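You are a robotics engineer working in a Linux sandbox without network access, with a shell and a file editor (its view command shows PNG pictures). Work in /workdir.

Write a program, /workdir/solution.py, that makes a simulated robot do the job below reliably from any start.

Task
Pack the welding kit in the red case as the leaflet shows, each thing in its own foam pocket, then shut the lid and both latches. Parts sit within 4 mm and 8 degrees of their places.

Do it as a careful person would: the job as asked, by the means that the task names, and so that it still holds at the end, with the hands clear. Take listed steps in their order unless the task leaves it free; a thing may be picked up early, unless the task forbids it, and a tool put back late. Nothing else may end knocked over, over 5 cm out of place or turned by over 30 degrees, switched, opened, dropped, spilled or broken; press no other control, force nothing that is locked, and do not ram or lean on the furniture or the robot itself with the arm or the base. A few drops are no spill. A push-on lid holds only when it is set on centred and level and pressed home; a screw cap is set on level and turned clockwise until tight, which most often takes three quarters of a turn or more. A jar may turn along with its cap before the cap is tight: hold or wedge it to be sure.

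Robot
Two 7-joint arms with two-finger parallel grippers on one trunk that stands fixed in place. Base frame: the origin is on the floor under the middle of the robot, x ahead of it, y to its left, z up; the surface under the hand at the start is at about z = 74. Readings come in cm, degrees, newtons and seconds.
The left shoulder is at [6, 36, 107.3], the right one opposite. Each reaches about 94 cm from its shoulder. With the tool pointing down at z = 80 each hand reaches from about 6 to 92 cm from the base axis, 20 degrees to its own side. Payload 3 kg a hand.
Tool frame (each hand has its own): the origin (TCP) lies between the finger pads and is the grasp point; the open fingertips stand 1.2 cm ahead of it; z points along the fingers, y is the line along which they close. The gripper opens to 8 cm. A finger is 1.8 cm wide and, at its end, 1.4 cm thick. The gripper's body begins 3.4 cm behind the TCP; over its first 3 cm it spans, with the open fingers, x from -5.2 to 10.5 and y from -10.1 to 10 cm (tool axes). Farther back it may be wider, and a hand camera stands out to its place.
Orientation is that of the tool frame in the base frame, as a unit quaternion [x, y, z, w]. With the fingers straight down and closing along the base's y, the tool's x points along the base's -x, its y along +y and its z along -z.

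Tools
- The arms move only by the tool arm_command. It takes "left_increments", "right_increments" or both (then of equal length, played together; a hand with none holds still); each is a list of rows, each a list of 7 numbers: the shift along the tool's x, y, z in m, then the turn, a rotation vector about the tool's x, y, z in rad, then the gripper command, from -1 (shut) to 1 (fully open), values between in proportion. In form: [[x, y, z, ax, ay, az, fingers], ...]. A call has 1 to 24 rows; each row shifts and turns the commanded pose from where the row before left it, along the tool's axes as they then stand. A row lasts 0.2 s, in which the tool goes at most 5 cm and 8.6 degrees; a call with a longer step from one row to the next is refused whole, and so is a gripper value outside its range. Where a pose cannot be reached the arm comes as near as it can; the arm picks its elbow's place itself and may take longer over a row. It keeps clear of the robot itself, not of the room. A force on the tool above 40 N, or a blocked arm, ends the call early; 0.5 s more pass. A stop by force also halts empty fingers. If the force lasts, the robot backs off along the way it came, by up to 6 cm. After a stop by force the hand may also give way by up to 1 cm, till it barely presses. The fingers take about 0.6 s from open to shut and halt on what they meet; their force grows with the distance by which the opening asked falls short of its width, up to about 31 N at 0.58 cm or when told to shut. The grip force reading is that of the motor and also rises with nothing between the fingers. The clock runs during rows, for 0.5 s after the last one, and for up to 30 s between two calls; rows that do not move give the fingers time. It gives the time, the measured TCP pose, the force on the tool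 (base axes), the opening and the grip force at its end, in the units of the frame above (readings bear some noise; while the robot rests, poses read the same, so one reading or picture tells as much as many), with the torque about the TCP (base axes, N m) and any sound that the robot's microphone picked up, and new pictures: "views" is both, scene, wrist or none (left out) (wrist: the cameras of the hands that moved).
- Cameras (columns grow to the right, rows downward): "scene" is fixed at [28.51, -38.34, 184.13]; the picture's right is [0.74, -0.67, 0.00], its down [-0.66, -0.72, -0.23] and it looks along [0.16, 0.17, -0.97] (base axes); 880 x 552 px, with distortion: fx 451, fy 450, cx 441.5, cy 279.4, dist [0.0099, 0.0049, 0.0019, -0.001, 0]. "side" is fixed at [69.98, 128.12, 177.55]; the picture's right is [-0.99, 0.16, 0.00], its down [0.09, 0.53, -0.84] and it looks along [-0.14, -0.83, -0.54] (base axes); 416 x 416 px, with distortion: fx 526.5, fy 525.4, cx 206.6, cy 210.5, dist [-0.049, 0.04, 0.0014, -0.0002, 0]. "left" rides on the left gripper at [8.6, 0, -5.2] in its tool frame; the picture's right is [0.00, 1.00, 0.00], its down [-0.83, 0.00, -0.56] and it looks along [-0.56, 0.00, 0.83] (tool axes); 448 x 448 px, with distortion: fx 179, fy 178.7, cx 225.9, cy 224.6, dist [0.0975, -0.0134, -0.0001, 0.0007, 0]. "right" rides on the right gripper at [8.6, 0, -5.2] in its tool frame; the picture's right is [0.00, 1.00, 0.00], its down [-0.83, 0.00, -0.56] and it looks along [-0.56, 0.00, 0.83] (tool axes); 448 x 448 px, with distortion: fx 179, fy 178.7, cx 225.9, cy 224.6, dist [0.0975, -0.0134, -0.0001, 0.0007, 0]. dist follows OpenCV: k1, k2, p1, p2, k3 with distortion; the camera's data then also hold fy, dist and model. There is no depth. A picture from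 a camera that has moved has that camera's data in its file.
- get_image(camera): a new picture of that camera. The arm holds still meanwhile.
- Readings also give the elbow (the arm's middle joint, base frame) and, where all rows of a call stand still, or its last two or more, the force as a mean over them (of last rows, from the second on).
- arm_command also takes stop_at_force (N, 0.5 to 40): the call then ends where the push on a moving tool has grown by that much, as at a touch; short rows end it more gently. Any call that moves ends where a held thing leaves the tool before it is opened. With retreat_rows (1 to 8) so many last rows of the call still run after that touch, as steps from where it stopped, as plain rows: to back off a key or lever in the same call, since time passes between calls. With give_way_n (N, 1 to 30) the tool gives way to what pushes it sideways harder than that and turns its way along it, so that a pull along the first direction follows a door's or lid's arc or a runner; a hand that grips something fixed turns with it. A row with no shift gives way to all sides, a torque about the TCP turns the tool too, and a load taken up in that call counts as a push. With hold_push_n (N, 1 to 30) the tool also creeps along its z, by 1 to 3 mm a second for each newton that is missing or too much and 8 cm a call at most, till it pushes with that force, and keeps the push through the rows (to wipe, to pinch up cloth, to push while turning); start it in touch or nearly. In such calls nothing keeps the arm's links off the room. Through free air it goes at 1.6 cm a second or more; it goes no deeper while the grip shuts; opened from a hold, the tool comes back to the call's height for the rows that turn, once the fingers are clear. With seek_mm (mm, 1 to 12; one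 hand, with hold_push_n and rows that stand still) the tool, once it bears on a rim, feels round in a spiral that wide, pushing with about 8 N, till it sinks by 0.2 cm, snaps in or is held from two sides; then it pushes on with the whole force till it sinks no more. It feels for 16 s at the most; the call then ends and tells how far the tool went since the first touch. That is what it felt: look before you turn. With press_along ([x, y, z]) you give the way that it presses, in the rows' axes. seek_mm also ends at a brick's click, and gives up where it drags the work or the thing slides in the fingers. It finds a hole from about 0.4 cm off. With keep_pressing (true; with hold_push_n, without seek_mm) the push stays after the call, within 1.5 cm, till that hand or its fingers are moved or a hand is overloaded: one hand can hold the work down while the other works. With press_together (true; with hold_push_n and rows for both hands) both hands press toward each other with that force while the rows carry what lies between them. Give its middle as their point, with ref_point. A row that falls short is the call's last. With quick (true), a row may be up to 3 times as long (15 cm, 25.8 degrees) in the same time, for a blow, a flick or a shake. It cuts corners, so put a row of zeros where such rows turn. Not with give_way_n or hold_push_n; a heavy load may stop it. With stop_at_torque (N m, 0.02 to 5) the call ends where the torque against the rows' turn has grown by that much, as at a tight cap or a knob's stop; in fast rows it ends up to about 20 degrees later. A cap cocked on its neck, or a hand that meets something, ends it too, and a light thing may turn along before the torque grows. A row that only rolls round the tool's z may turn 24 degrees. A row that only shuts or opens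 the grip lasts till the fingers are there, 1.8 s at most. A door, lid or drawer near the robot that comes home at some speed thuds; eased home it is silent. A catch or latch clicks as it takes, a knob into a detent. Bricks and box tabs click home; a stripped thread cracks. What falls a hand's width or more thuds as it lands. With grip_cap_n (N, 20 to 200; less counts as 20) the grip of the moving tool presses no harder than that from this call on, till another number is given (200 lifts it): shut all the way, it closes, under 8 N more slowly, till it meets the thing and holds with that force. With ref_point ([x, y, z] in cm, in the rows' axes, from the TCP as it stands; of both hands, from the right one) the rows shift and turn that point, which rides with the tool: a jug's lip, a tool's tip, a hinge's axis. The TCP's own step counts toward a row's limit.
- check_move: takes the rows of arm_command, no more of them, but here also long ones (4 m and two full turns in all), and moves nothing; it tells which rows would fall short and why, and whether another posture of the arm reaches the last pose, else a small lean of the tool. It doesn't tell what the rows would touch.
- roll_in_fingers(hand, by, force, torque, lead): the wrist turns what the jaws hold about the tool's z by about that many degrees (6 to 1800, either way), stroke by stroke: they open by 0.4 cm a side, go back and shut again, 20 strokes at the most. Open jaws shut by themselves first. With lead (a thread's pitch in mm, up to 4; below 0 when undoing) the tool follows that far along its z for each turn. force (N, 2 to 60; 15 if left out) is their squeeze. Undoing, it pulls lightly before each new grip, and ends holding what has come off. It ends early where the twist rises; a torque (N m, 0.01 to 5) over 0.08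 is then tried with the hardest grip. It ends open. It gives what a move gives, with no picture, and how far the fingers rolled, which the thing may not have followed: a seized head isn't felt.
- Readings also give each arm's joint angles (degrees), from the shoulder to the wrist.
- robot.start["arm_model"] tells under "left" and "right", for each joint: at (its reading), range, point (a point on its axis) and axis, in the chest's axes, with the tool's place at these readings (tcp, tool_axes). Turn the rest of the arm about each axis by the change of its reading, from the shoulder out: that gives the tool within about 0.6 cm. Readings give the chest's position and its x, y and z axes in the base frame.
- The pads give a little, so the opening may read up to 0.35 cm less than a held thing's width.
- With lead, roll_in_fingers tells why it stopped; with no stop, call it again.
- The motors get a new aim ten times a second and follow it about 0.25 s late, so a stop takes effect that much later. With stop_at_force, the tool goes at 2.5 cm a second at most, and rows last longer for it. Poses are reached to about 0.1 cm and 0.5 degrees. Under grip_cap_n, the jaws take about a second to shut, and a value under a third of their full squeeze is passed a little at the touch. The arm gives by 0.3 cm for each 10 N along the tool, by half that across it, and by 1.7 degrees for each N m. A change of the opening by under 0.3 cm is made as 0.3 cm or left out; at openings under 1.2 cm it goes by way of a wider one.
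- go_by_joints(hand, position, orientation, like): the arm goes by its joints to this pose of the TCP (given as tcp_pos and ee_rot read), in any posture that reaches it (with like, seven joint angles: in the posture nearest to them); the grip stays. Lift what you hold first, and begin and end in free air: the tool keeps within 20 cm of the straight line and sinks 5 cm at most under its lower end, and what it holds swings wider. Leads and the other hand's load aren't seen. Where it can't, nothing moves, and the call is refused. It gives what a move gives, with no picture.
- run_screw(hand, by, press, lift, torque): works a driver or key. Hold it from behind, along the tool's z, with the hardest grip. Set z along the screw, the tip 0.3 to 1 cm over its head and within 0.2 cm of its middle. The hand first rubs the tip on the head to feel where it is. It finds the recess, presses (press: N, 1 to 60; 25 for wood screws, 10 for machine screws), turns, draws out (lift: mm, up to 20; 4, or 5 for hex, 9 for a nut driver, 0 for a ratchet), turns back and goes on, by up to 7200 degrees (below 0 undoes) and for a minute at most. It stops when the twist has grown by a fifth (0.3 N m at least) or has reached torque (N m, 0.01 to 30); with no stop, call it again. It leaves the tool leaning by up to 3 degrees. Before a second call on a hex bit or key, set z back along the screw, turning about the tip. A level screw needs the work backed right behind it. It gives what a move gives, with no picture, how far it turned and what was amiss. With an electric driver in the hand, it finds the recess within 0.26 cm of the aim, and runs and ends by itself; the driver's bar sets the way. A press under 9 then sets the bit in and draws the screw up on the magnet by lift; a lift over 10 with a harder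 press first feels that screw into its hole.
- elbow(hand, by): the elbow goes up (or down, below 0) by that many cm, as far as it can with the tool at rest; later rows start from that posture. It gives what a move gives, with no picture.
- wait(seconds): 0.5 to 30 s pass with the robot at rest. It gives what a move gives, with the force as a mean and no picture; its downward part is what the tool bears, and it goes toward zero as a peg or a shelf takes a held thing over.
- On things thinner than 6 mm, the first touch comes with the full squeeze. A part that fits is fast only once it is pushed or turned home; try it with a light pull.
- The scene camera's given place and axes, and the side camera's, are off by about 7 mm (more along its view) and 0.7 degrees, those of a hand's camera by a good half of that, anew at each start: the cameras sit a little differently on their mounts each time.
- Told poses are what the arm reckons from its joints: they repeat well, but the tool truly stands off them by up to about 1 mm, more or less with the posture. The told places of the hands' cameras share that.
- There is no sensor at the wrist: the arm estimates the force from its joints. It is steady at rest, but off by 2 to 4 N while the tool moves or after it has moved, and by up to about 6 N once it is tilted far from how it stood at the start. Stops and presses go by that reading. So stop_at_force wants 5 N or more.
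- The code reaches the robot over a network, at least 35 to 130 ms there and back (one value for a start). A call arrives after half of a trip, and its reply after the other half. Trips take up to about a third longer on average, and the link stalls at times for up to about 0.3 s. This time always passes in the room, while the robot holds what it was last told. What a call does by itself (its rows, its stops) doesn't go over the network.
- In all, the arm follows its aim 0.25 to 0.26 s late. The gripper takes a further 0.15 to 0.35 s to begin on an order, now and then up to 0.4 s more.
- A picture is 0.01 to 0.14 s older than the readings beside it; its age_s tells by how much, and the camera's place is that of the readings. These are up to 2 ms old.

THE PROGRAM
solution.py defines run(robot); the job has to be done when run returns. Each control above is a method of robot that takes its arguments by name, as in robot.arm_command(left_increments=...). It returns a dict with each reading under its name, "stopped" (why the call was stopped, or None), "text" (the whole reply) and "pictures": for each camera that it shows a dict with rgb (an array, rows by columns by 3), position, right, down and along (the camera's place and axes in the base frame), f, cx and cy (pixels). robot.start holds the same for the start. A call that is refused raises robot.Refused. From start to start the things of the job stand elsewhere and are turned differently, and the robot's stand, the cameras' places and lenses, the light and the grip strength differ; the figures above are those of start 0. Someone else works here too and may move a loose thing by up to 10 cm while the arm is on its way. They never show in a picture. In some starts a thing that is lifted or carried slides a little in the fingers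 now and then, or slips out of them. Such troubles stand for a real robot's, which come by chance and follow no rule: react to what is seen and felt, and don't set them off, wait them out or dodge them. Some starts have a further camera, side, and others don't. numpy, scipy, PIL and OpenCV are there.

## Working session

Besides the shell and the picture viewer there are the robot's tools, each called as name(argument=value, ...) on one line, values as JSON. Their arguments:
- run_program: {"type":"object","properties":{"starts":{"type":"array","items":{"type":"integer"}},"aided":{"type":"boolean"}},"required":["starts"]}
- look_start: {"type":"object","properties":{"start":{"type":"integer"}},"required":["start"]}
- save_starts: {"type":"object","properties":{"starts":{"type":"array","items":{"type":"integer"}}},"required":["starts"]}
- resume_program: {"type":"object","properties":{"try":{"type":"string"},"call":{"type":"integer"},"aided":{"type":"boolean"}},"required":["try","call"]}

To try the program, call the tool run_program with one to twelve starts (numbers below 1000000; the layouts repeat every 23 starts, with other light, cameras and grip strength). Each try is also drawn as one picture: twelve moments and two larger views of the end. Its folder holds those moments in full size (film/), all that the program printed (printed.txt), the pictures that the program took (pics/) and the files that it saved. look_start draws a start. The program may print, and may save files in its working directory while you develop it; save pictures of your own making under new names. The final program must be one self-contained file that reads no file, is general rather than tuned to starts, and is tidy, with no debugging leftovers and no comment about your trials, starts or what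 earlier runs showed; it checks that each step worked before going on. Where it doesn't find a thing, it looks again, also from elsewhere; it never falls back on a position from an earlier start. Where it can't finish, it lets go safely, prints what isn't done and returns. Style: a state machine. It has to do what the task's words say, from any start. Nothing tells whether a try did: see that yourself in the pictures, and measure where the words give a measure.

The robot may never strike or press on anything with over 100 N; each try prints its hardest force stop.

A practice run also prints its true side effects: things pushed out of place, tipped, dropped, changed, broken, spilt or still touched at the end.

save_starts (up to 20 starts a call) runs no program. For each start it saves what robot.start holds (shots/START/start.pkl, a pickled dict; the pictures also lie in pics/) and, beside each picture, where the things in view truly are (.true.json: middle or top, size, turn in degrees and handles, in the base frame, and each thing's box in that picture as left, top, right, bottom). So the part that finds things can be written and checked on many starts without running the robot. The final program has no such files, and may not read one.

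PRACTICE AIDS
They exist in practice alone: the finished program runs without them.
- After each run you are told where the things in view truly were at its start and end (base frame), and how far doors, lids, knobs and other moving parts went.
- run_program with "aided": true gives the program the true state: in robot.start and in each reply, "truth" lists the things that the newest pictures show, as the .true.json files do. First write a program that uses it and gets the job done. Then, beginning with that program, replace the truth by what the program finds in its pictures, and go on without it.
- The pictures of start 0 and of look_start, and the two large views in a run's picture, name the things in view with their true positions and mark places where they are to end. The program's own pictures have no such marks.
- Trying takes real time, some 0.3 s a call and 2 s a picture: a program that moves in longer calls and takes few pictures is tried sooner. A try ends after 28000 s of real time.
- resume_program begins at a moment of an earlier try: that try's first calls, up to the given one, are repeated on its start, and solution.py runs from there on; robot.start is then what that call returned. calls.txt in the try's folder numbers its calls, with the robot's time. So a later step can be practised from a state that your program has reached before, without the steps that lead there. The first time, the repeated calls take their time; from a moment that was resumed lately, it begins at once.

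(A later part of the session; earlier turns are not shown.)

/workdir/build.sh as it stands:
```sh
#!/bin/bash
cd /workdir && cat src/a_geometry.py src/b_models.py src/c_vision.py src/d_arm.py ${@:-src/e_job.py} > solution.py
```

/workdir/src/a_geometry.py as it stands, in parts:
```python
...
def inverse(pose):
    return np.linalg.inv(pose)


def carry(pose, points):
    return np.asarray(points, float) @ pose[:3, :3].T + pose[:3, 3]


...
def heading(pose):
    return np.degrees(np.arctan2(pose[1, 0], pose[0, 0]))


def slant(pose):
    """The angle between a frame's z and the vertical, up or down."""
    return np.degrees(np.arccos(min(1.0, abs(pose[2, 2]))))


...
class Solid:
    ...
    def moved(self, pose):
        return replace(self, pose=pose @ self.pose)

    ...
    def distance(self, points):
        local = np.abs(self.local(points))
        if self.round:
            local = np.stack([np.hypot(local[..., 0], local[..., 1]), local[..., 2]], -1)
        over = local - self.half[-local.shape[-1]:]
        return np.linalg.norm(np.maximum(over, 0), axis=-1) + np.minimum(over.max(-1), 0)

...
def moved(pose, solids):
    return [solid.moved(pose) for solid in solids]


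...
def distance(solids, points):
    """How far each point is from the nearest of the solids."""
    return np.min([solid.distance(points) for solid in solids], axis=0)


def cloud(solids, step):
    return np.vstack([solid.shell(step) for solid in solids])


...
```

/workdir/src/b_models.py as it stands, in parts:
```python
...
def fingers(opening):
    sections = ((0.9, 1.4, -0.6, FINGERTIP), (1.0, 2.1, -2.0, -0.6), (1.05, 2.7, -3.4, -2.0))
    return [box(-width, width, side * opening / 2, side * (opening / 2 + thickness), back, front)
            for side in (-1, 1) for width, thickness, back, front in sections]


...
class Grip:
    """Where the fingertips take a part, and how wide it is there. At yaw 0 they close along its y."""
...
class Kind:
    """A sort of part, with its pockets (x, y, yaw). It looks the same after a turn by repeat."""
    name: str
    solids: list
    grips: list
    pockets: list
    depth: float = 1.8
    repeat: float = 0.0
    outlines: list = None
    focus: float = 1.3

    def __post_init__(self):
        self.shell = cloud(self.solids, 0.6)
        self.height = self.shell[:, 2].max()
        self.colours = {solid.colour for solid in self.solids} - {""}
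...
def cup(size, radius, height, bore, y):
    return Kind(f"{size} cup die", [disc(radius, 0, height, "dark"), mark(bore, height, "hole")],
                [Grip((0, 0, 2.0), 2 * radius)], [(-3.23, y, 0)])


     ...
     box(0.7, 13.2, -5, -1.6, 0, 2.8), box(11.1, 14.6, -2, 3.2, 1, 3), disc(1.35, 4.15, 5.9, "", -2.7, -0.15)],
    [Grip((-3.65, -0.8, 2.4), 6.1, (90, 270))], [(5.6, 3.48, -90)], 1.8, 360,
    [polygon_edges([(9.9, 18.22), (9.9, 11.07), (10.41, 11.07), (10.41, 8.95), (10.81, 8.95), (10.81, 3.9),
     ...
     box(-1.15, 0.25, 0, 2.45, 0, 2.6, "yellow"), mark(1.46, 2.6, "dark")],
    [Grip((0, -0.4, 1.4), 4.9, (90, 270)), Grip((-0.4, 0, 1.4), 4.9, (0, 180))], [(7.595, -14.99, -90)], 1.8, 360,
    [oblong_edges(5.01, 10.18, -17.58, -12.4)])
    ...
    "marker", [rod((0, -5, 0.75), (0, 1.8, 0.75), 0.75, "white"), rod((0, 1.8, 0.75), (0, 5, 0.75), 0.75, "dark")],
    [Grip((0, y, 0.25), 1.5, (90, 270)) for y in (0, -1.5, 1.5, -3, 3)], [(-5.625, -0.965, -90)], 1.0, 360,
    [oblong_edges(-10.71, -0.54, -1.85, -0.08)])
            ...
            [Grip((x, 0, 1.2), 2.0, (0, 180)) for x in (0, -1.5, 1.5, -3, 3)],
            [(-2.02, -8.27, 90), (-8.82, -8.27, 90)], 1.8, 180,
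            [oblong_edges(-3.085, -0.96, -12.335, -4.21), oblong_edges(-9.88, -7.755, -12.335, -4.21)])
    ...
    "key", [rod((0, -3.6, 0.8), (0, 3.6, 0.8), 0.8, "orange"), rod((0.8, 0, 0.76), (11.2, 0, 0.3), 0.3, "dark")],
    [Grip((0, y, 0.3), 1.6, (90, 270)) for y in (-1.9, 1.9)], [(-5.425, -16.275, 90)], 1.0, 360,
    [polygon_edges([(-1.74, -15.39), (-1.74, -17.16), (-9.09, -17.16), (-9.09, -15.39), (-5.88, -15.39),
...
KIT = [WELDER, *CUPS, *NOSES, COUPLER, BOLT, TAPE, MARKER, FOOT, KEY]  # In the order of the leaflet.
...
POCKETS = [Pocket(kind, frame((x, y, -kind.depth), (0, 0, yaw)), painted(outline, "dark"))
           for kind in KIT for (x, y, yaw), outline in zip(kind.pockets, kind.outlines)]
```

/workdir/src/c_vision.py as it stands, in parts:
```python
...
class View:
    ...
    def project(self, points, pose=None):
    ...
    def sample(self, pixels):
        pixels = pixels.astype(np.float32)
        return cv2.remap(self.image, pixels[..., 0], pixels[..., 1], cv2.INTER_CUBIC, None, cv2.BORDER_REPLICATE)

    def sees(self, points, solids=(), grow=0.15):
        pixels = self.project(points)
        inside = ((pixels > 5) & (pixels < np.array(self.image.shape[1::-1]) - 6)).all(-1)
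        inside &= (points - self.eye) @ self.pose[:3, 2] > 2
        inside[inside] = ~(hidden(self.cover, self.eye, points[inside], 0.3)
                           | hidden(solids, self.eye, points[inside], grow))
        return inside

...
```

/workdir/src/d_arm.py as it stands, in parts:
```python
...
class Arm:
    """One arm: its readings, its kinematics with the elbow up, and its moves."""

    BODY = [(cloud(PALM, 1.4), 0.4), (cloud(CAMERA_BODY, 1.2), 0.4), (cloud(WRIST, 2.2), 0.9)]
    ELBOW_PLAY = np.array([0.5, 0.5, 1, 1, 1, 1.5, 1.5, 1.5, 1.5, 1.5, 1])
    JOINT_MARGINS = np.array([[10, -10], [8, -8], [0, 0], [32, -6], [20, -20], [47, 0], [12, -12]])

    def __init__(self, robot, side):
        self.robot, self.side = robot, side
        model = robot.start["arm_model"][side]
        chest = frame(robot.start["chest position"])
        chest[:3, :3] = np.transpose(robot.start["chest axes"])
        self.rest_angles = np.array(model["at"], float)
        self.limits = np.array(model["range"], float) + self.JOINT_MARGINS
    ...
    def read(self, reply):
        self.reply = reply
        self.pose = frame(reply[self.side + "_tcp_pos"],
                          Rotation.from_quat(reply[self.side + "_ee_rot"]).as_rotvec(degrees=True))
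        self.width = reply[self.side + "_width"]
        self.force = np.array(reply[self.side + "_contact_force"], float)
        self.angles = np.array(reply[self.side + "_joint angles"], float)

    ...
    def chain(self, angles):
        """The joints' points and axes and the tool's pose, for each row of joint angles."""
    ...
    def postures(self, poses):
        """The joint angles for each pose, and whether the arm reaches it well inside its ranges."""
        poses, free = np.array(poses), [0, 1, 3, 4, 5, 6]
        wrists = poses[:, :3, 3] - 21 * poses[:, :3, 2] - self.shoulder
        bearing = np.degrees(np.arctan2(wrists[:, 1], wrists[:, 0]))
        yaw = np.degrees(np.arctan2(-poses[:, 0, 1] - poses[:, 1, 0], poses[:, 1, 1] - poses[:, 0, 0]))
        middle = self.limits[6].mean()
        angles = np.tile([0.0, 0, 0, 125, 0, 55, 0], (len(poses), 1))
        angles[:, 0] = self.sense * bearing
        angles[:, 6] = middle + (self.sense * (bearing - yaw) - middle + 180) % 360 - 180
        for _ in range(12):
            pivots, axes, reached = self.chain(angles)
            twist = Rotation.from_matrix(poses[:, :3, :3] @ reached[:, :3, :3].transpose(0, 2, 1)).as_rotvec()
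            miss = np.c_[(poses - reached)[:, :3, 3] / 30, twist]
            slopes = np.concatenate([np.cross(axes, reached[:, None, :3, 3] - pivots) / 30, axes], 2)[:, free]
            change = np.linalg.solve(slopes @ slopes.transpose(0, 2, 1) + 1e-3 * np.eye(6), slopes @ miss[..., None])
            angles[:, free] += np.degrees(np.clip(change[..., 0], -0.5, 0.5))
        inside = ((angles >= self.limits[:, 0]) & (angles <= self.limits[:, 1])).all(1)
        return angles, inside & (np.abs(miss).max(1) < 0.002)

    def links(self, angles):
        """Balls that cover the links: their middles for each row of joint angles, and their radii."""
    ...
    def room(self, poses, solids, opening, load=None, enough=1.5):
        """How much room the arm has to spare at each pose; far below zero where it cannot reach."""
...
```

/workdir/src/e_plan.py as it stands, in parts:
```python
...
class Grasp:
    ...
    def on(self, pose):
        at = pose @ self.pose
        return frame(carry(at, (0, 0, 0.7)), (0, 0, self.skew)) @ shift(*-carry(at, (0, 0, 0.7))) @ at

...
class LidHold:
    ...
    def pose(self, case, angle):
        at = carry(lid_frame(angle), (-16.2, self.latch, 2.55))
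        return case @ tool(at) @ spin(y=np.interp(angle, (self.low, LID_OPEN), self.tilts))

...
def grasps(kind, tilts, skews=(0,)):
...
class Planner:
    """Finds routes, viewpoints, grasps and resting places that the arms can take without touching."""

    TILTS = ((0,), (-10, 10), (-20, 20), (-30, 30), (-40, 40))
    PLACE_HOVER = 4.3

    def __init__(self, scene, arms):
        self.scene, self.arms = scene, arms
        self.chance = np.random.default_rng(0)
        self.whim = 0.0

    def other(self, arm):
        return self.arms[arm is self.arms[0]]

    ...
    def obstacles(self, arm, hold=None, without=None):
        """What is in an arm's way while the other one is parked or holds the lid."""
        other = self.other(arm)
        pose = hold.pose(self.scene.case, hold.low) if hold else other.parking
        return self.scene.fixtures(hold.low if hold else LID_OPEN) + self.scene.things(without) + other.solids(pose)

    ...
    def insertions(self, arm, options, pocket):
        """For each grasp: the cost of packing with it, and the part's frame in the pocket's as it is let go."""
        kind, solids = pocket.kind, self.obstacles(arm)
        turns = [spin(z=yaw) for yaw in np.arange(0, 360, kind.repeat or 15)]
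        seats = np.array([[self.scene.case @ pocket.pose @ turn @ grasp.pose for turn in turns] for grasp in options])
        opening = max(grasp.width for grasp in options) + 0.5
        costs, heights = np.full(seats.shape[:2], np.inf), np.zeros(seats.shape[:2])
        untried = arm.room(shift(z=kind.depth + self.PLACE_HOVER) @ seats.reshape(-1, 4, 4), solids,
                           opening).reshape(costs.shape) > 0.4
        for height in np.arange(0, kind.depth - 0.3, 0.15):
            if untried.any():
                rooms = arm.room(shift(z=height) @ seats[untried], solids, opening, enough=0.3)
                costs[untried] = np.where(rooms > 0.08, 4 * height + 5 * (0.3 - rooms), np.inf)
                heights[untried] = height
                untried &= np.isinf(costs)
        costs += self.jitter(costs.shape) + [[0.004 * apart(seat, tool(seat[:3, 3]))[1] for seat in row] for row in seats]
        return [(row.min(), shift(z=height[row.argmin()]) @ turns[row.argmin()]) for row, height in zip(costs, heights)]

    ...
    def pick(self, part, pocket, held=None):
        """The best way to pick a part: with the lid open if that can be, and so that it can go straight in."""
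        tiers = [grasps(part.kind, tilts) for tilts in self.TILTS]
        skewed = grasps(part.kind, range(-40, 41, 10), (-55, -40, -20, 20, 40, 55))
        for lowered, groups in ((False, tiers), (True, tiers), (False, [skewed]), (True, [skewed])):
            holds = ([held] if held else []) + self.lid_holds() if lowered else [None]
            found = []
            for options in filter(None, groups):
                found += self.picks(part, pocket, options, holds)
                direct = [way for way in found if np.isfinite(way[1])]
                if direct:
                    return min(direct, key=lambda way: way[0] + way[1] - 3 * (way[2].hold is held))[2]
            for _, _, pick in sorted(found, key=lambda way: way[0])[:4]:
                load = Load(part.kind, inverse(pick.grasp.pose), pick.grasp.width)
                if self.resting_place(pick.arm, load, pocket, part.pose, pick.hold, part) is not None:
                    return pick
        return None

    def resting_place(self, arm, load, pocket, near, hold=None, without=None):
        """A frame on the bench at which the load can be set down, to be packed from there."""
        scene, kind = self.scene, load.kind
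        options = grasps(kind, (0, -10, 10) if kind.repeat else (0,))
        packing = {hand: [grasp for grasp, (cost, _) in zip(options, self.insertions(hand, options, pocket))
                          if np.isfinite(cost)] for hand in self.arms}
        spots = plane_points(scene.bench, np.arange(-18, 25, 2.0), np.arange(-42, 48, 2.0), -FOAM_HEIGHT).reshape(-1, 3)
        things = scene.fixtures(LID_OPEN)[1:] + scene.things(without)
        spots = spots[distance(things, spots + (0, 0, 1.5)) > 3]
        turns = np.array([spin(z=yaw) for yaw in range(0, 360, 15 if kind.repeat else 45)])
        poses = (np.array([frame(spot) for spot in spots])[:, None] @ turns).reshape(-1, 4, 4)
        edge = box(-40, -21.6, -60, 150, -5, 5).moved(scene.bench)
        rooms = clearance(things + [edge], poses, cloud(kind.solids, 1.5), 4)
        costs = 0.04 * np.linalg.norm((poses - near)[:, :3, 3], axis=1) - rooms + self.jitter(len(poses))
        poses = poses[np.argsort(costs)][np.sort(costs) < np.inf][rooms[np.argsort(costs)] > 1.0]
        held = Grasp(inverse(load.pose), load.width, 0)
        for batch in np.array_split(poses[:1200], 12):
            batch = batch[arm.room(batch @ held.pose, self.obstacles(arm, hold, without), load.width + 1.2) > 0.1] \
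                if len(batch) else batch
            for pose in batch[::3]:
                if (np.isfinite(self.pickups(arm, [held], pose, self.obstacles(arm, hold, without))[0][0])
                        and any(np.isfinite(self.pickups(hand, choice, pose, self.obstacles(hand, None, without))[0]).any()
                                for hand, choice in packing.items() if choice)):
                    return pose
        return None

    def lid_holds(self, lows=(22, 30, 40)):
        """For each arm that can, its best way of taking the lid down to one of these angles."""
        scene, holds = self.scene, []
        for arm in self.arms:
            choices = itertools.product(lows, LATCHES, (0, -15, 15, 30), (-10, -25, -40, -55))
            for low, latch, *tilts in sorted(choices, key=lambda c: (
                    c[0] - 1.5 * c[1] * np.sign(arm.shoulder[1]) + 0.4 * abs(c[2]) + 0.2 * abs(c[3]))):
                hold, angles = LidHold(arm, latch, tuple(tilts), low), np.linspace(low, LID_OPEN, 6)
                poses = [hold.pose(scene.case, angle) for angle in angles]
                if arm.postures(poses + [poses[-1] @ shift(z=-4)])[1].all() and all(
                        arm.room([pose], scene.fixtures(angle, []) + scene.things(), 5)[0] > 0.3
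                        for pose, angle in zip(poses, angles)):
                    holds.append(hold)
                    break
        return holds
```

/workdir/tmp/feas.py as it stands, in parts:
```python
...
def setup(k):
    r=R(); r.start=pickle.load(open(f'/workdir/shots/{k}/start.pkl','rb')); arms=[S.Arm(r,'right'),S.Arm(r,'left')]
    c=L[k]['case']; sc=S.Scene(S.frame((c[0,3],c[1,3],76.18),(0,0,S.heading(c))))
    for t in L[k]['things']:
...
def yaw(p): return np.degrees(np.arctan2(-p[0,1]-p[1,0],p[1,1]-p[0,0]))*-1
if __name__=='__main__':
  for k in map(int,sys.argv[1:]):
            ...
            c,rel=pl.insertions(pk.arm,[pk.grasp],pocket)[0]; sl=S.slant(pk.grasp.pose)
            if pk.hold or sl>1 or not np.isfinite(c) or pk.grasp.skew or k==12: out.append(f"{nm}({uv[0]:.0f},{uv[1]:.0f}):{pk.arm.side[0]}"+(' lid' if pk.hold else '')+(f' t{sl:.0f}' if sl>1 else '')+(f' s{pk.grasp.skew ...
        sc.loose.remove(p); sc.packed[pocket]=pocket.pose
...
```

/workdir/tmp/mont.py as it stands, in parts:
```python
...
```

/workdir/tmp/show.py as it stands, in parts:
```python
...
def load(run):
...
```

```bash
cd /workdir && cat > tmp/t12.py <<'E'
import sys; sys.path.insert(0,'/workdir/tmp')
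from show import *
np.set_printoptions(suppress=True,precision=2)
sets=[load(r) for r in ('010_start12','010_start20','012_start12')]
D=np.arange(.3,2.3,.05)
def scan(edges,sel=None):
    p,a,o,_=edges
    if sel is not None: k=sel(p); p,a,o=p[k],a[k],o[k]
    res=np.zeros(len(D)); n=np.zeros(len(D))
    for d,vs in sets:
        c=d['case']
        for v in vs[1:15]:
            e=S.carry(S.inverse(c),v.eye); r=p-e; far=((r*o).sum(1)/np.linalg.norm(r,axis=1)>.25)&(np.linalg.norm(r[:,:2],axis=1)<.75*e[2])
            if far.sum()<2: continue
            for i,z in enumerate(D):
                P=S.carry(c,p[far]-(0,0,z)); ok=v.sees(P,S.moved(c,S.TRAY))
                if not ok.any(): continue
                f=lambda q: v.sample(v.project(q[ok])[None]).mean(-1)[0]
                res[i]+=np.sum(np.abs(f(P+(0,0,.06))-f(P-(0,0,.06)))); n[i]+=ok.sum()
    r=res/np.maximum(n,1); pk=[i for i in range(1,len(D)-1) if r[i]>r[i-1] and r[i]>=r[i+1]]
    return ' '.join(f"{D[i]:.2f}({r[i]:.3f})" for i in sorted(pk,key=lambda i:-r[i])[:3])
for pk in S.POCKETS: print(pk.kind.name,scan(pk.edges))
W=S.POCKETS[0].edges
print('plate',scan(W,lambda p:p[:,1]>11.2)); print('head',scan(W,lambda p:(p[:,1]>3.8)&(p[:,1]<10.4))); print('handle',scan(W,lambda p:(p[:,1]<3.8)&(p[:,1]>-7.7)&(p[:,0]>6))); print('flex',scan(W,lambda p:(p[:,1]<3)&(p[:,1]>-7.7)&(p[:,0]<4)))
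Kk=S.POCKETS[-1].edges; print('shaft',scan(Kk,lambda p:p[:,1]>-15.2),'handle',scan(Kk,lambda p:p[:,1]<-15.3))
E
python3 tmp/t12.py
```

```text
welder 1.55(0.029) 2.15(0.016)
small cup die 1.55(0.025) 1.95(0.013) 2.05(0.013)
medium cup die 1.55(0.022)
large cup die 1.60(0.017) 1.30(0.017) 2.00(0.014)
small nose die 1.55(0.033) 1.05(0.014)
medium nose die 1.50(0.020) 1.00(0.009)
large nose die 1.55(0.019) 0.85(0.010)
coupler 1.55(0.019) 2.20(0.012) 1.90(0.012)
coupler 1.55(0.017) 1.20(0.008) 1.05(0.007)
bolt 1.00(0.091) 0.65(0.060)
bolt 1.00(0.099)
bolt 1.35(0.072) 1.60(0.072) 1.45(0.068)
tape measure 1.10(0.025) 2.10(0.012)
marker 0.70(0.047) 1.45(0.017) 1.60(0.017)
stand foot 0.90(0.034) 0.55(0.032) 1.45(0.018)
stand foot 1.45(0.023) 1.55(0.022) 1.20(0.021)
key 0.95(0.045) 2.20(0.011)
plate 0.45(0.044) 1.80(0.016)
head 1.60(0.029) 2.15(0.016) 0.70(0.012)
handle 1.50(0.032) 2.20(0.015)
flex 1.50(0.032) 2.15(0.015)
shaft 2.10(0.046) 1.60(0.021) 0.80(0.021) handle 0.95(0.048) 2.20(0.008)
```

```bash
cd /workdir && python3 - <<'E'
p='src/b_models.py'
s=open(p).read()
s=s.replace("depth: float = 1.8","depth: float = 1.6").replace("[(5.6, 3.48, -90)], 1.8,","[(5.6, 3.48, -90)], 1.6,")
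s=s.replace("Grip((0, 0, 2.0),","Grip((0, 0, 1.9),")
s=s.replace("[Grip((0, -0.4, 1.4), 4.9, (90, 270)), Grip((-0.4, 0, 1.4), 4.9, (0, 180))], [(7.595, -14.99, -90)], 1.8,","[Grip((0, -0.4, 1.7), 4.9, (90, 270)), Grip((-0.4, 0, 1.7), 4.9, (0, 180))], [(7.595, -14.99, -90)], 1.1,")
s=s.replace("[(-5.625, -0.965, -90)], 1.0,","[(-5.625, -0.965, -90)], 0.7,").replace("(-8.82, -8.27, 90)], 1.8,","(-8.82, -8.27, 90)], 0.9,").replace("[(-5.425, -16.275, 90)], 1.0,","[(-5.425, -16.275, 90)], 0.95,")
open(p,'w').write(s)
p='src/e_plan.py'
s=open(p).read()
s=s.replace("np.arange(0, kind.depth - 0.3, 0.15)","np.arange(0, kind.depth, 0.1)")
s=s.replace('''                          if np.isfinite(cost)] for hand in self.arms}
''','''                          if np.isfinite(cost)] for hand in self.arms}
        if not any(packing.values()):
            return None
''')
s=s.replace("for pose in batch[::3]:","for pose in batch[::len(batch) // 6 + 1]:")
open(p,'w').write(s)
E
./build.sh src/e_plan.py; (timeout 570 python3 tmp/feas.py 0 1 2 3 4 5 6 7 8 9 10 > tmp/f1.txt 2>&1 &  timeout 570 python3 tmp/feas.py 11 13 14 15 16 17 18 19 20 21 22 > tmp/f2.txt 2>&1; wait); cat tmp/f1.txt tmp/f2.txt | sed 's/ h0\.[0-9]//g'
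```

```text
L0 holds r-11(15, -10)22 l11(0, -10)22 shut l11(0, -10) | medcup(21,27):l t10 1s | mednos(-16,26):l t10 1s | larnos(-9,28):l t10 2s | bol(-18,11):r t10 1s | tapmea(-16,-24):r t20 RELAY 2s | mar(4,-26):r t10 RELAY 2s | stafoo(12,25):r t10 1s | !!stafoo(16,16,-110) 22
L1 holds r-11(0, -10)22 l11(0, -25)22 shut  | !!medcup(24,11,89) | tapmea(-10,-24):r t10 0s | stafoo(8,44):l t10 1s | !!stafoo(26,-9,106) 15
L2 holds r-11(0, -10)22 l11(0, -25)22 shut r11(0, -10) l11(0, -25) | larcup(15,24):l t10 2s | bol(13,44):l t30 1s | tapmea(-14,-26):r t10 0s | !!key(24,-27,104) 20
L3 holds r-11(0, -10)22 l11(0, -10)22 shut r11(0, -10) l11(0, -10) | medcup(18,21):l lid 2s | !!cou(24,27,-172) | bol(-7,52):l t10 1s | !!tapmea(28,-13,-50) | !!stafoo(28,6,-74) | stafoo(-10,45):l t10 1s 17
L4 holds r-11(0, -10)22 l11(0, -10)22 shut l-11(0, -55) | tapmea(-8,-24):r t10 1s | !!mar(31,-4,42) 15
L5 holds r-11(15, -10)22 l11(0, -10)22 shut r11(0, -10) l-11(0, -25) | wel(-4,-34):r t10 0s | smacup(-19,13):l t10 1s | bol(-10,47):l t10 2s | tapmea(-17,-24):l t10 1s | !!mar(26,-9,-145) | stafoo(19,18):l lid RELAY 4s | stafoo(2,39):l t10 1s 19
L6 holds r-11(0, -10)22 l11(0, -10)22 shut l-11(0, -55) | bol(-6,44):l t10 2s | bol(-13,44):l t10 2s | tapmea(-18,-20):r t10 0s | !!mar(-5,-22,92) | stafoo(19,14):l lid RELAY 3s | stafoo(25,32):l t10 1s 20
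L7 holds r-11(15, -10)22 l11(0, -10)22 shut r11(0, -10) l-11(0, -25) | larcup(19,13):l lid 2s | smanos(1,42):l t10 1s | cou(-16,43):r t10 2s | bol(12,22):l t10 2s | tapmea(-13,-29):l t20 1s | !!mar(35,-9,-16) | stafoo(11,49):l t30 0s 15
L8 holds r-11(0, -10)22 l11(0, -25)22 shut  | medcup(17,22):l lid 2s | bol(-16,4):r t10 1s | bol(-16,8):r t10 1s | tapmea(-13,-24):r t10 0s | stafoo(23,30):l lid t20 RELAY 3s 18
L9 holds r-11(30, -10)22 l11(0, -10)22 shut l-11(0, -25) | larcup(6,33):l t10 2s | mednos(-17,23):l t10 1s | larnos(-3,25):l t10 2s | cou(-16,46):r t20 1s | bol(-4,45):l t10 1s | bol(-3,33):l t10 2s | bol(9,41):l t10 2s | tapmea(-7,-34):r t20 RELAY 5s | mar(-2,-26):r t30 1s | stafoo(21,44):l t20 1s | stafoo(24,23):r t30 1s 22
L10 holds r-11(0, -10)22 l11(0, -10)22 shut r11(0, -10) l11(0, -10) | medcup(-14,45):l t10 2s | !!mednos(18,19,26) | bol(-11,50):l t10 1s | tapmea(22,-33):r RELAY 1s | !!mar(29,-16,-125) | !!stafoo(27,16,-28) 19
L11 holds r-11(0, -10)22 l11(0, -25)22 shut  | tapmea(-14,-24):r t10 1s | !!stafoo(23,12,22) 16
L13 holds r-11(15, -10)22 l11(0, -25)22 shut l11(0, -25) | !!smacup(29,18,-20) | larcup(-6,44):l t10 2s | larnos(29,29):l t30 2s | cou(20,22):l lid 2s | tapmea(-5,-26):r t10 0s | !!mar(25,-15,-161) | stafoo(5,27):r t10 1s | !!stafoo(27,0,59) 20
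L14 holds r-11(15, -10)22 l11(0, -10)22 shut l-11(0, -25) | wel(-4,-33):r t10 0s | larcup(-20,46):r t20 1s | mednos(-18,8):r t10 1s | !!mar(-4,-21,-84) | !!stafoo(28,18,130) | stafoo(-3,24):l t10 1s 19
L15 holds r-11(0, -10)22 l11(0, -10)22 shut r11(0, -10) l11(0, -10) | smanos(17,45):l t10 1s | cou(-9,45):l t10 3s | bol(-15,46):l t10 1s | bol(-6,51):l t10 1s | bol(6,44):l t10 1s | !!stafoo(29,15,-80) 15
L16 holds r-11(0, -10)22 l11(0, -10)22 shut r11(0, -10) l11(0, -10) | smacup(-18,13):r t10 1s | bol(18,40):l t10 1s | tapmea(-18,-17):l t20 1s | mar(22,-16):r lid s-20 RELAY 5s | !!stafoo(28,15,131) 20
L17 holds r-11(15, -10)22 l11(0, -10)22 shut r11(0, -10) l-11(0, -25) | wel(-4,-36):r t30 0s | mednos(-17,45):r t10 1s | bol(17,45):l t10 1s | bol(-19,11):l t10 2s | mar(2,-23):l t10 0s | !!stafoo(24,-1,106) | stafoo(22,10):l lid 1s | !!key(34,-30,168) 18
L18 holds r-11(15, -10)22 l11(0, -25)22 shut l11(0, -25) | larnos(15,24):l t10 1s | bol(21,21):l lid t10 RELAY 3s | tapmea(-3,-26):r t10 0s | mar(19,-35):r t10 1s | stafoo(-13,43):r t10 1s 17
L19 holds r-11(15, -10)22 l11(0, -10)22 shut  | cou(17,22):l lid 2s | bol(-15,8):r t10 2s | !!bol(25,25,38) | tapmea(-15,-24):r t20 RELAY 2s | !!mar(24,-11,6) | stafoo(18,40):l s40 2s | !!stafoo(24,10,0) 23
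L20 holds r-11(30, -10)22 l11(0, -25)22 shut l11(0, -25) | wel(-4,-35):r t10 0s | !!medcup(21,16,80) | smanos(-2,46):l t10 1s | larnos(-20,39):l t10 1s | bol(-14,23):r t10 1s | bol(-17,-1):r t40 1s | bol(-13,33):r t10 1s | tapmea(-18,-16):r t30 RELAY 1s | !!mar(25,-12,-20) | stafoo(26,31):r t10 1s | !!stafoo(21,7,-148) 20
L21 holds r-11(0, -10)22 l11(0, -10)22 shut r11(0, -10) l11(0, -10) | !!medcup(24,24,174) | tapmea(-13,-25):r t10 1s 13
L22 holds r-11(0, -10)22 l11(0, -25)22 shut r11(0, -10) l11(0, -25) | medcup(27,36):l t10 1s | larcup(22,22):l lid t10 2s | bol(9,38):r t10 1s | bol(15,25):r t10 2s | tapmea(-17,2):r t10 1s | mar(25,-8):r lid t10 s20 RELAY 5s | !!stafoo(18,11,-24) 24
```

```bash
cd /workdir && cat > tmp/why.py <<'E'
from feas import *
def why(arm,pose,solids,opening):
    an,ok=arm.postures([pose])
    if not ok[0]:
        bad=[f"j{i+1}={a:.0f}" for i,a in enumerate(an[0]) if not arm.limits[i,0]<=a<=arm.limits[i,1]]; return -9,'reach '+' '.join(bad)
    m,r=arm.links(an); res=[]
    for s in solids:
        d=s.distance(m[0])-r-arm.ELBOW_PLAY; res.append((d.min(),f'link{d.argmin()}',s))
        for nm,(p,pad) in zip(('fing','palm','cam','wrist'),[(S.cloud(S.fingers(opening),.5),0)]+arm.BODY): res.append((s.distance(S.carry(pose,p)).min()-pad,nm,s))
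    d,nm,s=min(res,key=lambda x:x[0]); return d,f"{nm} vs {S.carry(S.inverse(SC[0].case),s.pose[:3,3]).round()}"
SC=[None]
def go(k,name,at,n=4,tilts=range(-40,41,10)):
    sc,arms,pl=setup(k); SC[0]=sc
    p=min([p for p in sc.loose if name in p.kind.name],key=lambda p:np.linalg.norm(S.carry(S.inverse(sc.case),p.pose[:3,3])[:2]-at))
    sc.loose=[q for q in sc.loose if S.KIT.index(q.kind)>=S.KIT.index(p.kind)]
    print('L',k,name,S.carry(S.inverse(sc.case),p.pose[:3,3]),round(S.heading(p.pose)))
    for hold in [None]+pl.lid_holds():
        for arm in ([pl.other(hold.arm)] if hold else arms):
            so=pl.obstacles(arm,hold,p); G=S.grasps(p.kind,tilts); P=np.array([g.on(p.pose) for g in G]); op=G[0].width+.6
            r=arm.room(P,so,op); o=np.argsort(-r)[:n]
            print('  ',arm.side,'lid' if hold else '   ',' | '.join(f"y{yaw(P[i]):.0f} t{S.slant(P[i]):.0f} {why(arm,P[i],so,op)[0]:.1f} {why(arm,P[i],so,op)[1]}" for i in o))
if __name__=='__main__':
    go(7,'small nose',(1,42),2,(0,))
    for a in [(0,'foot',(16,16)),(22,'foot',(18,11)),(1,'medium cup',(24,11)),(6,'marker',(-5,-22)),(14,'marker',(-4,-21)),(3,'coupler',(24,27)),(19,'bolt',(25,25)),(13,'small cup',(29,18))]: go(*a,n=2)
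E
cd tmp; python3 why.py
```

```text
L 7 small nose [ 0.9 42.3 -2.2] -173
   right     y173 t0 -9.0 reach j4=28 | y158 t0 -9.0 reach j4=28
   left     y173 t0 -9.0 reach j6=9 | y158 t0 -9.0 reach j6=9
   left lid y173 t0 -9.0 reach j6=9 | y158 t0 -9.0 reach j6=9
   right lid y173 t0 -9.0 reach j4=28 | y158 t0 -9.0 reach j4=28
L 0 foot [16.3 15.7 -2.2] -110
   right     y110 t40 -1.1 wrist vs [19.  0. 12.] | y-70 t10 -1.0 wrist vs [20.  0. 23.]
   left     y110 t40 -1.0 wrist vs [19.  0. 12.] | y110 t10 -1.1 wrist vs [20.  0. 23.]
   left lid y110 t20 -0.5 palm vs [ 2. 19.  7.] | y-70 t20 -0.5 palm vs [ 2. 19.  7.]
   right lid y-70 t0 -0.6 palm vs [ 2. -0.  9.] | y-70 t30 -1.4 cam vs [ 0.  0. -1.]
L 22 foot [18.4 10.7 -2.2] -24
   right     y24 t10 -1.1 wrist vs [19.  0. 12.] | y-156 t10 -1.0 wrist vs [17. 19. 12.]
   left     y24 t10 -1.1 wrist vs [19.  0. 12.] | y-156 t10 -1.0 wrist vs [17. 19. 12.]
   left lid y-156 t20 -0.4 palm vs [2. 0. 9.] | y-156 t10 -0.6 palm vs [12.  0.  3.]
   right lid y-156 t20 -2.0 wrist vs [38. -1. 29.] | y24 t20 -1.9 wrist vs [38. -1. 29.]
L 1 medium cup [23.8 11.1 -2.2] 89
   right     y-14 t10 -1.1 wrist vs [19.  0. 12.] | y166 t10 -1.1 wrist vs [19.  0. 12.]
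   left     y1 t40 -1.1 wrist vs [19.  0. 12.] | y16 t30 -1.0 wrist vs [19.  0. 12.]
   left lid y-149 t30 -0.3 link1 vs [2. 0. 9.] | y46 t30 -0.5 palm vs [2. 0. 9.]
   right lid y-74 t30 -0.8 wrist vs [38. -1. 29.] | y106 t30 -0.8 wrist vs [38. -1. 29.]
L 6 marker [ -4.6 -22.1  -2.2] 92
   right     y178 t0 -0.0 fing vs [  0. -19.  -1.] | y-2 t0 -0.0 fing vs [  0. -19.  -1.]
   left     y178 t30 -0.1 fing vs [  0. -19.  -1.] | y-2 t20 -0.1 fing vs [  0. -19.  -1.]
   left lid y178 t40 -6.0 link4 vs [-25.  -8.  34.] | y-2 t40 -6.0 link4 vs [-25.  -8.  34.]
   right lid y-2 t0 -1.1 wrist vs [2. 0. 9.] | y178 t0 -1.1 wrist vs [2. 0. 9.]
L 14 marker [ -4.2 -21.2  -2.2] -84
   right     y-6 t10 -0.2 fing vs [ 0.  0. -1.] | y174 t10 -0.2 fing vs [ 0.  0. -1.]
   left     y-6 t10 -0.2 fing vs [ 0.  0. -1.] | y174 t10 -0.2 fing vs [ 0.  0. -1.]
   left lid y174 t40 -5.6 link4 vs [-19.  -7.  36.] | y174 t40 -6.1 link4 vs [-19.  -7.  36.]
   right lid y-6 t30 -1.1 wrist vs [  2. -19.   7.] | y174 t30 -1.2 cam vs [ 0.  0. -1.]
L 3 coupler [24.4 26.6 -2.2] -172
   right     y172 t40 -9.0 reach j2=115 j4=10 | y157 t40 -9.0 reach j2=115 j4=10
   left     y-98 t20 -0.0 cam vs [37. 25.  8.] | y-83 t40 -0.3 cam vs [37. 25.  8.]
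   left lid y-98 t20 -0.0 cam vs [37. 25.  8.] | y-83 t40 -0.3 cam vs [37. 25.  8.]
   right lid y172 t40 -9.0 reach j2=115 j4=10 | y157 t40 -9.0 reach j2=115 j4=10
L 19 bolt [25.2 25.4 -2.2] 38
   right     y7 t40 -1.0 wrist vs [19.  0. 12.] | y-173 t40 -1.2 cam vs [37. 25.  8.]
   left     y-158 t20 -1.2 cam vs [37. 25.  8.] | y-113 t40 -1.3 cam vs [37. 25.  8.]
   left lid y157 t0 -1.4 wrist vs [37. 25.  8.] | y-23 t0 -1.4 wrist vs [38. -1. 29.]
   right lid y-68 t30 -2.5 link5 vs [-14.  11.  32.] | y-83 t40 -2.7 link8 vs [-14.  11.  25.]
L 13 small cup [28.8 17.9 -2.2] -20
   right     y-160 t30 -1.3 palm vs [37. 25.  8.] | y20 t30 -1.4 cam vs [20. 22. -0.]
   left     y170 t40 -1.1 wrist vs [19. -0. 12.] | y-10 t40 -1.1 wrist vs [17. 19. 12.]
   left lid y155 t30 -0.3 wrist vs [37. -0. 17.] | y170 t40 -0.7 palm vs [37. 25.  8.]
   right lid y155 t20 -4.7 link8 vs [-14.  11.  32.] | y-25 t20 -4.7 link8 vs [-14.  11.  32.]
```

```bash
cd /workdir && python3 - <<'E'
p='src/d_arm.py'
s=open(p).read()
s=s.replace("[[10, -10], [8, -8], [0, 0], [32, -6], [20, -20], [47, 0], [12, -12]]","[[10, -10], [8, -8], [20, -20], [30, -5], [20, -20], [8, -8], [10, -10]]")
a=s.index("        for _ in range(12):"); b=s.index("        inside = (")
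s=s[:a]+'''        for pull in np.geomspace(0.3, 3e-4, 14):
            pivots, axes, reached = self.chain(angles)
            twist = Rotation.from_matrix(poses[:, :3, :3] @ reached[:, :3, :3].transpose(0, 2, 1)).as_rotvec()
            miss = np.c_[(poses - reached)[:, :3, 3] / 30, twist]
            slopes = np.concatenate([np.cross(axes, reached[:, None, :3, 3] - pivots) / 30, axes], 2)
            change = np.linalg.solve(slopes @ slopes.transpose(0, 2, 1) + pull * np.diag(self.CENTRING + 0.02),
                                     slopes @ miss[..., None] - pull * (self.CENTRING * np.radians(angles))[..., None])
            angles += np.degrees(np.clip(change[..., 0], -0.5, 0.5))
'''+s[b:]
s=s.replace("poses, free = np.array(poses), [0, 1, 3, 4, 5, 6]","poses = np.array(poses)")
s=s.replace("    JOINT_MARGINS","    CENTRING = np.array([0, 0, 1.0, 0, 0.15, 0, 0])\n    JOINT_MARGINS",1)
open(p,'w').write(s)
p='src/e_plan.py'
s=open(p).read()
s=s.replace("TILTS = ((0,), (-10, 10), (-20, 20), (-30, 30), (-40, 40))","TILTS = ((0,), (-8, 8), (-15, 15), (-22, 22), (-28, 28, 34), (40, 46))")
s=s.replace("range(-40, 41, 10), (-55,","sum(self.TILTS, ()), (-55,")
s=s.replace("lows=(22, 30, 40)","lows=(12, 20, 30)").replace("c[0] - 1.5 * c[1]","2 * c[0] - 1.5 * c[1]")
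open(p,'w').write(s)
E
cat > tmp/allfeas.sh <<'E'
cd /workdir; (OMP_NUM_THREADS=1 timeout 570 python3 tmp/feas.py 0 1 2 3 4 5 6 7 8 9 10 11 > tmp/f1.txt 2>&1 & OMP_NUM_THREADS=1 timeout 570 python3 tmp/feas.py 12 13 14 15 16 17 18 19 20 21 22 > tmp/f2.txt 2>&1; wait); cat tmp/f1.txt tmp/f2.txt | sed 's/ h0\.[0-9]//g; s/ [0-3]s / /g'
E
sed -i 's/ or k==12//' tmp/feas.py; ./build.sh src/e_plan.py; bash tmp/allfeas.sh
```

```text
L0 holds r-11(15, -10)20 l11(0, -10)12 shut r11(0, -10) l11(0, -10) | medcup(21,27):l t8 | tapmea(-16,-24):r t22 RELAY | !!stafoo(16,16,-110) 24
L1 holds r-11(0, -10)12 l11(0, -25)12 shut r-11(0, -10) | !!medcup(24,11,89) | stafoo(8,44):l t15 | !!stafoo(26,-9,106) 19
L2 holds r-11(0, -10)12 l11(0, -25)12 shut r-11(0, -10) l11(0, -25) | larcup(15,24):l t15 | bol(13,44):l t28 | !!key(24,-27,104) 20
L3 holds r-11(0, -10)12 l11(0, -10)12 shut r-11(0, -10) l11(0, -10) | medcup(18,21):l lid | !!cou(24,27,-172) | bol(-7,52):l t8 | !!tapmea(28,-13,-50) | !!stafoo(28,6,-74) 19
L4 holds r-11(0, -10)12 l11(0, -10)12 shut r-11(0, -10) l-11(0, -55) | !!mar(31,-4,42) 18
L5 holds r-11(15, -10)12 l11(0, -10)12 shut r11(0, -10) l11(0, -10) | tapmea(-17,-24):l t8 | !!mar(26,-9,-145) | stafoo(19,18):l lid RELAY 5s 23
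L6 holds r-11(0, -10)12 l11(0, -10)12 shut r-11(0, -10) l-11(0, -55) | bol(-13,44):l t8 | tapmea(-18,-20):r t15 | !!mar(-5,-22,92) | stafoo(19,14):l lid RELAY 4s | stafoo(25,32):l t8 23
L7 holds r-11(15, -10)12 l11(0, -10)12 shut r11(0, -10) l11(0, -10) | larcup(19,13):l lid | cou(-16,43):r t8 | bol(12,22):l t8 | tapmea(-13,-29):l t22 | !!mar(35,-9,-16) | stafoo(11,49):l t34 19
L8 holds r-11(0, -10)12 l11(0, -25)12 shut r-11(0, -10) | medcup(17,22):l lid | stafoo(23,30):l lid t22 RELAY 19
L9 holds r11(0, -10)12 l11(0, -10)12 shut r11(0, -10) l11(0, -10) | cou(-16,46):r t22 | tapmea(-7,-34):r t15 | stafoo(21,44):l t15 | stafoo(24,23):l t22 18
L10 holds r-11(0, -10)12 l11(0, -10)12 shut r-11(0, -10) l11(0, -10) | mednos(18,19):l lid t8 | bol(-11,50):l t8 | tapmea(22,-33):r RELAY | !!mar(29,-16,-125) | !!stafoo(27,16,-28) 20
L11 holds r-11(0, -10)12 l11(0, -25)12 shut r-11(0, -10) | stafoo(23,12):r lid t8 16
L12 holds r-11(15, -10)12 l11(0, -10)12 shut l-11(0, -25) | medcup(19,12):l lid | cou(22,46):l t15 | bol(-17,42):r t8 17
L13 holds r-11(15, -10)20 l11(0, -25)12 shut l11(0, -25) | !!smacup(29,18,-20) | larnos(29,29):l t22 | cou(20,22):r lid | !!mar(25,-15,-161) | stafoo(27,0):r lid t28 s-55 25
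L14 holds r-11(15, -10)12 l11(0, -10)12 shut l-11(0, -25) | larcup(-20,46):r t22 | !!mar(-4,-21,-84) | !!stafoo(28,18,130) 22
L15 holds r-11(0, -10)12 l11(0, -10)12 shut r-11(0, -10) l11(0, -10) | smanos(17,45):l t15 | bol(6,44):l t8 | !!stafoo(29,15,-80) 16
L16 holds r-11(15, -10)12 l11(0, -10)12 shut r11(0, -10) l11(0, -10) | bol(18,40):l t8 | tapmea(-18,-17):r t22 | mar(22,-16):r lid s-20 4s | !!stafoo(28,15,131) 23
L17 holds r-11(15, -10)12 l11(0, -10)12 shut r11(0, -10) l11(0, -10) | mednos(-17,45):r t15 | bol(17,45):l t15 | !!stafoo(24,-1,106) | stafoo(22,10):l lid | !!key(34,-30,168) 21
L18 holds r-11(15, -10)12 l11(0, -25)12 shut r11(0, -10) l11(0, -25) | larnos(15,24):l t8 | bol(21,21):l lid t28 16
L19 holds r-11(15, -10)12 l11(0, -10)12 shut l-11(0, -55) | cou(17,22):l lid | !!bol(25,25,38) | tapmea(-15,-24):r t8 | !!mar(24,-11,6) | stafoo(18,40):l s40 | stafoo(24,10):r lid t46 24
L20 holds r-11(30, -10)30 l11(0, -25)12 shut l11(0, -25) | !!medcup(21,16,80) | bol(-17,-1):r t34 | tapmea(-18,-16):r t28 RELAY | !!mar(25,-12,-20) | !!stafoo(21,7,-148) 24
L21 holds r-11(0, -10)12 l11(0, -10)12 shut r-11(0, -10) l11(0, -10) | !!medcup(24,24,174) 15
L22 holds r-11(0, -10)12 l11(0, -25)12 shut r-11(0, -10) l11(0, -25) | medcup(27,36):l t8 | larcup(22,22):l lid t8 | bol(9,38):r t8 | bol(15,25):r t8 | mar(25,-8):r lid t8 s20 | !!stafoo(18,11,-24) 25
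```

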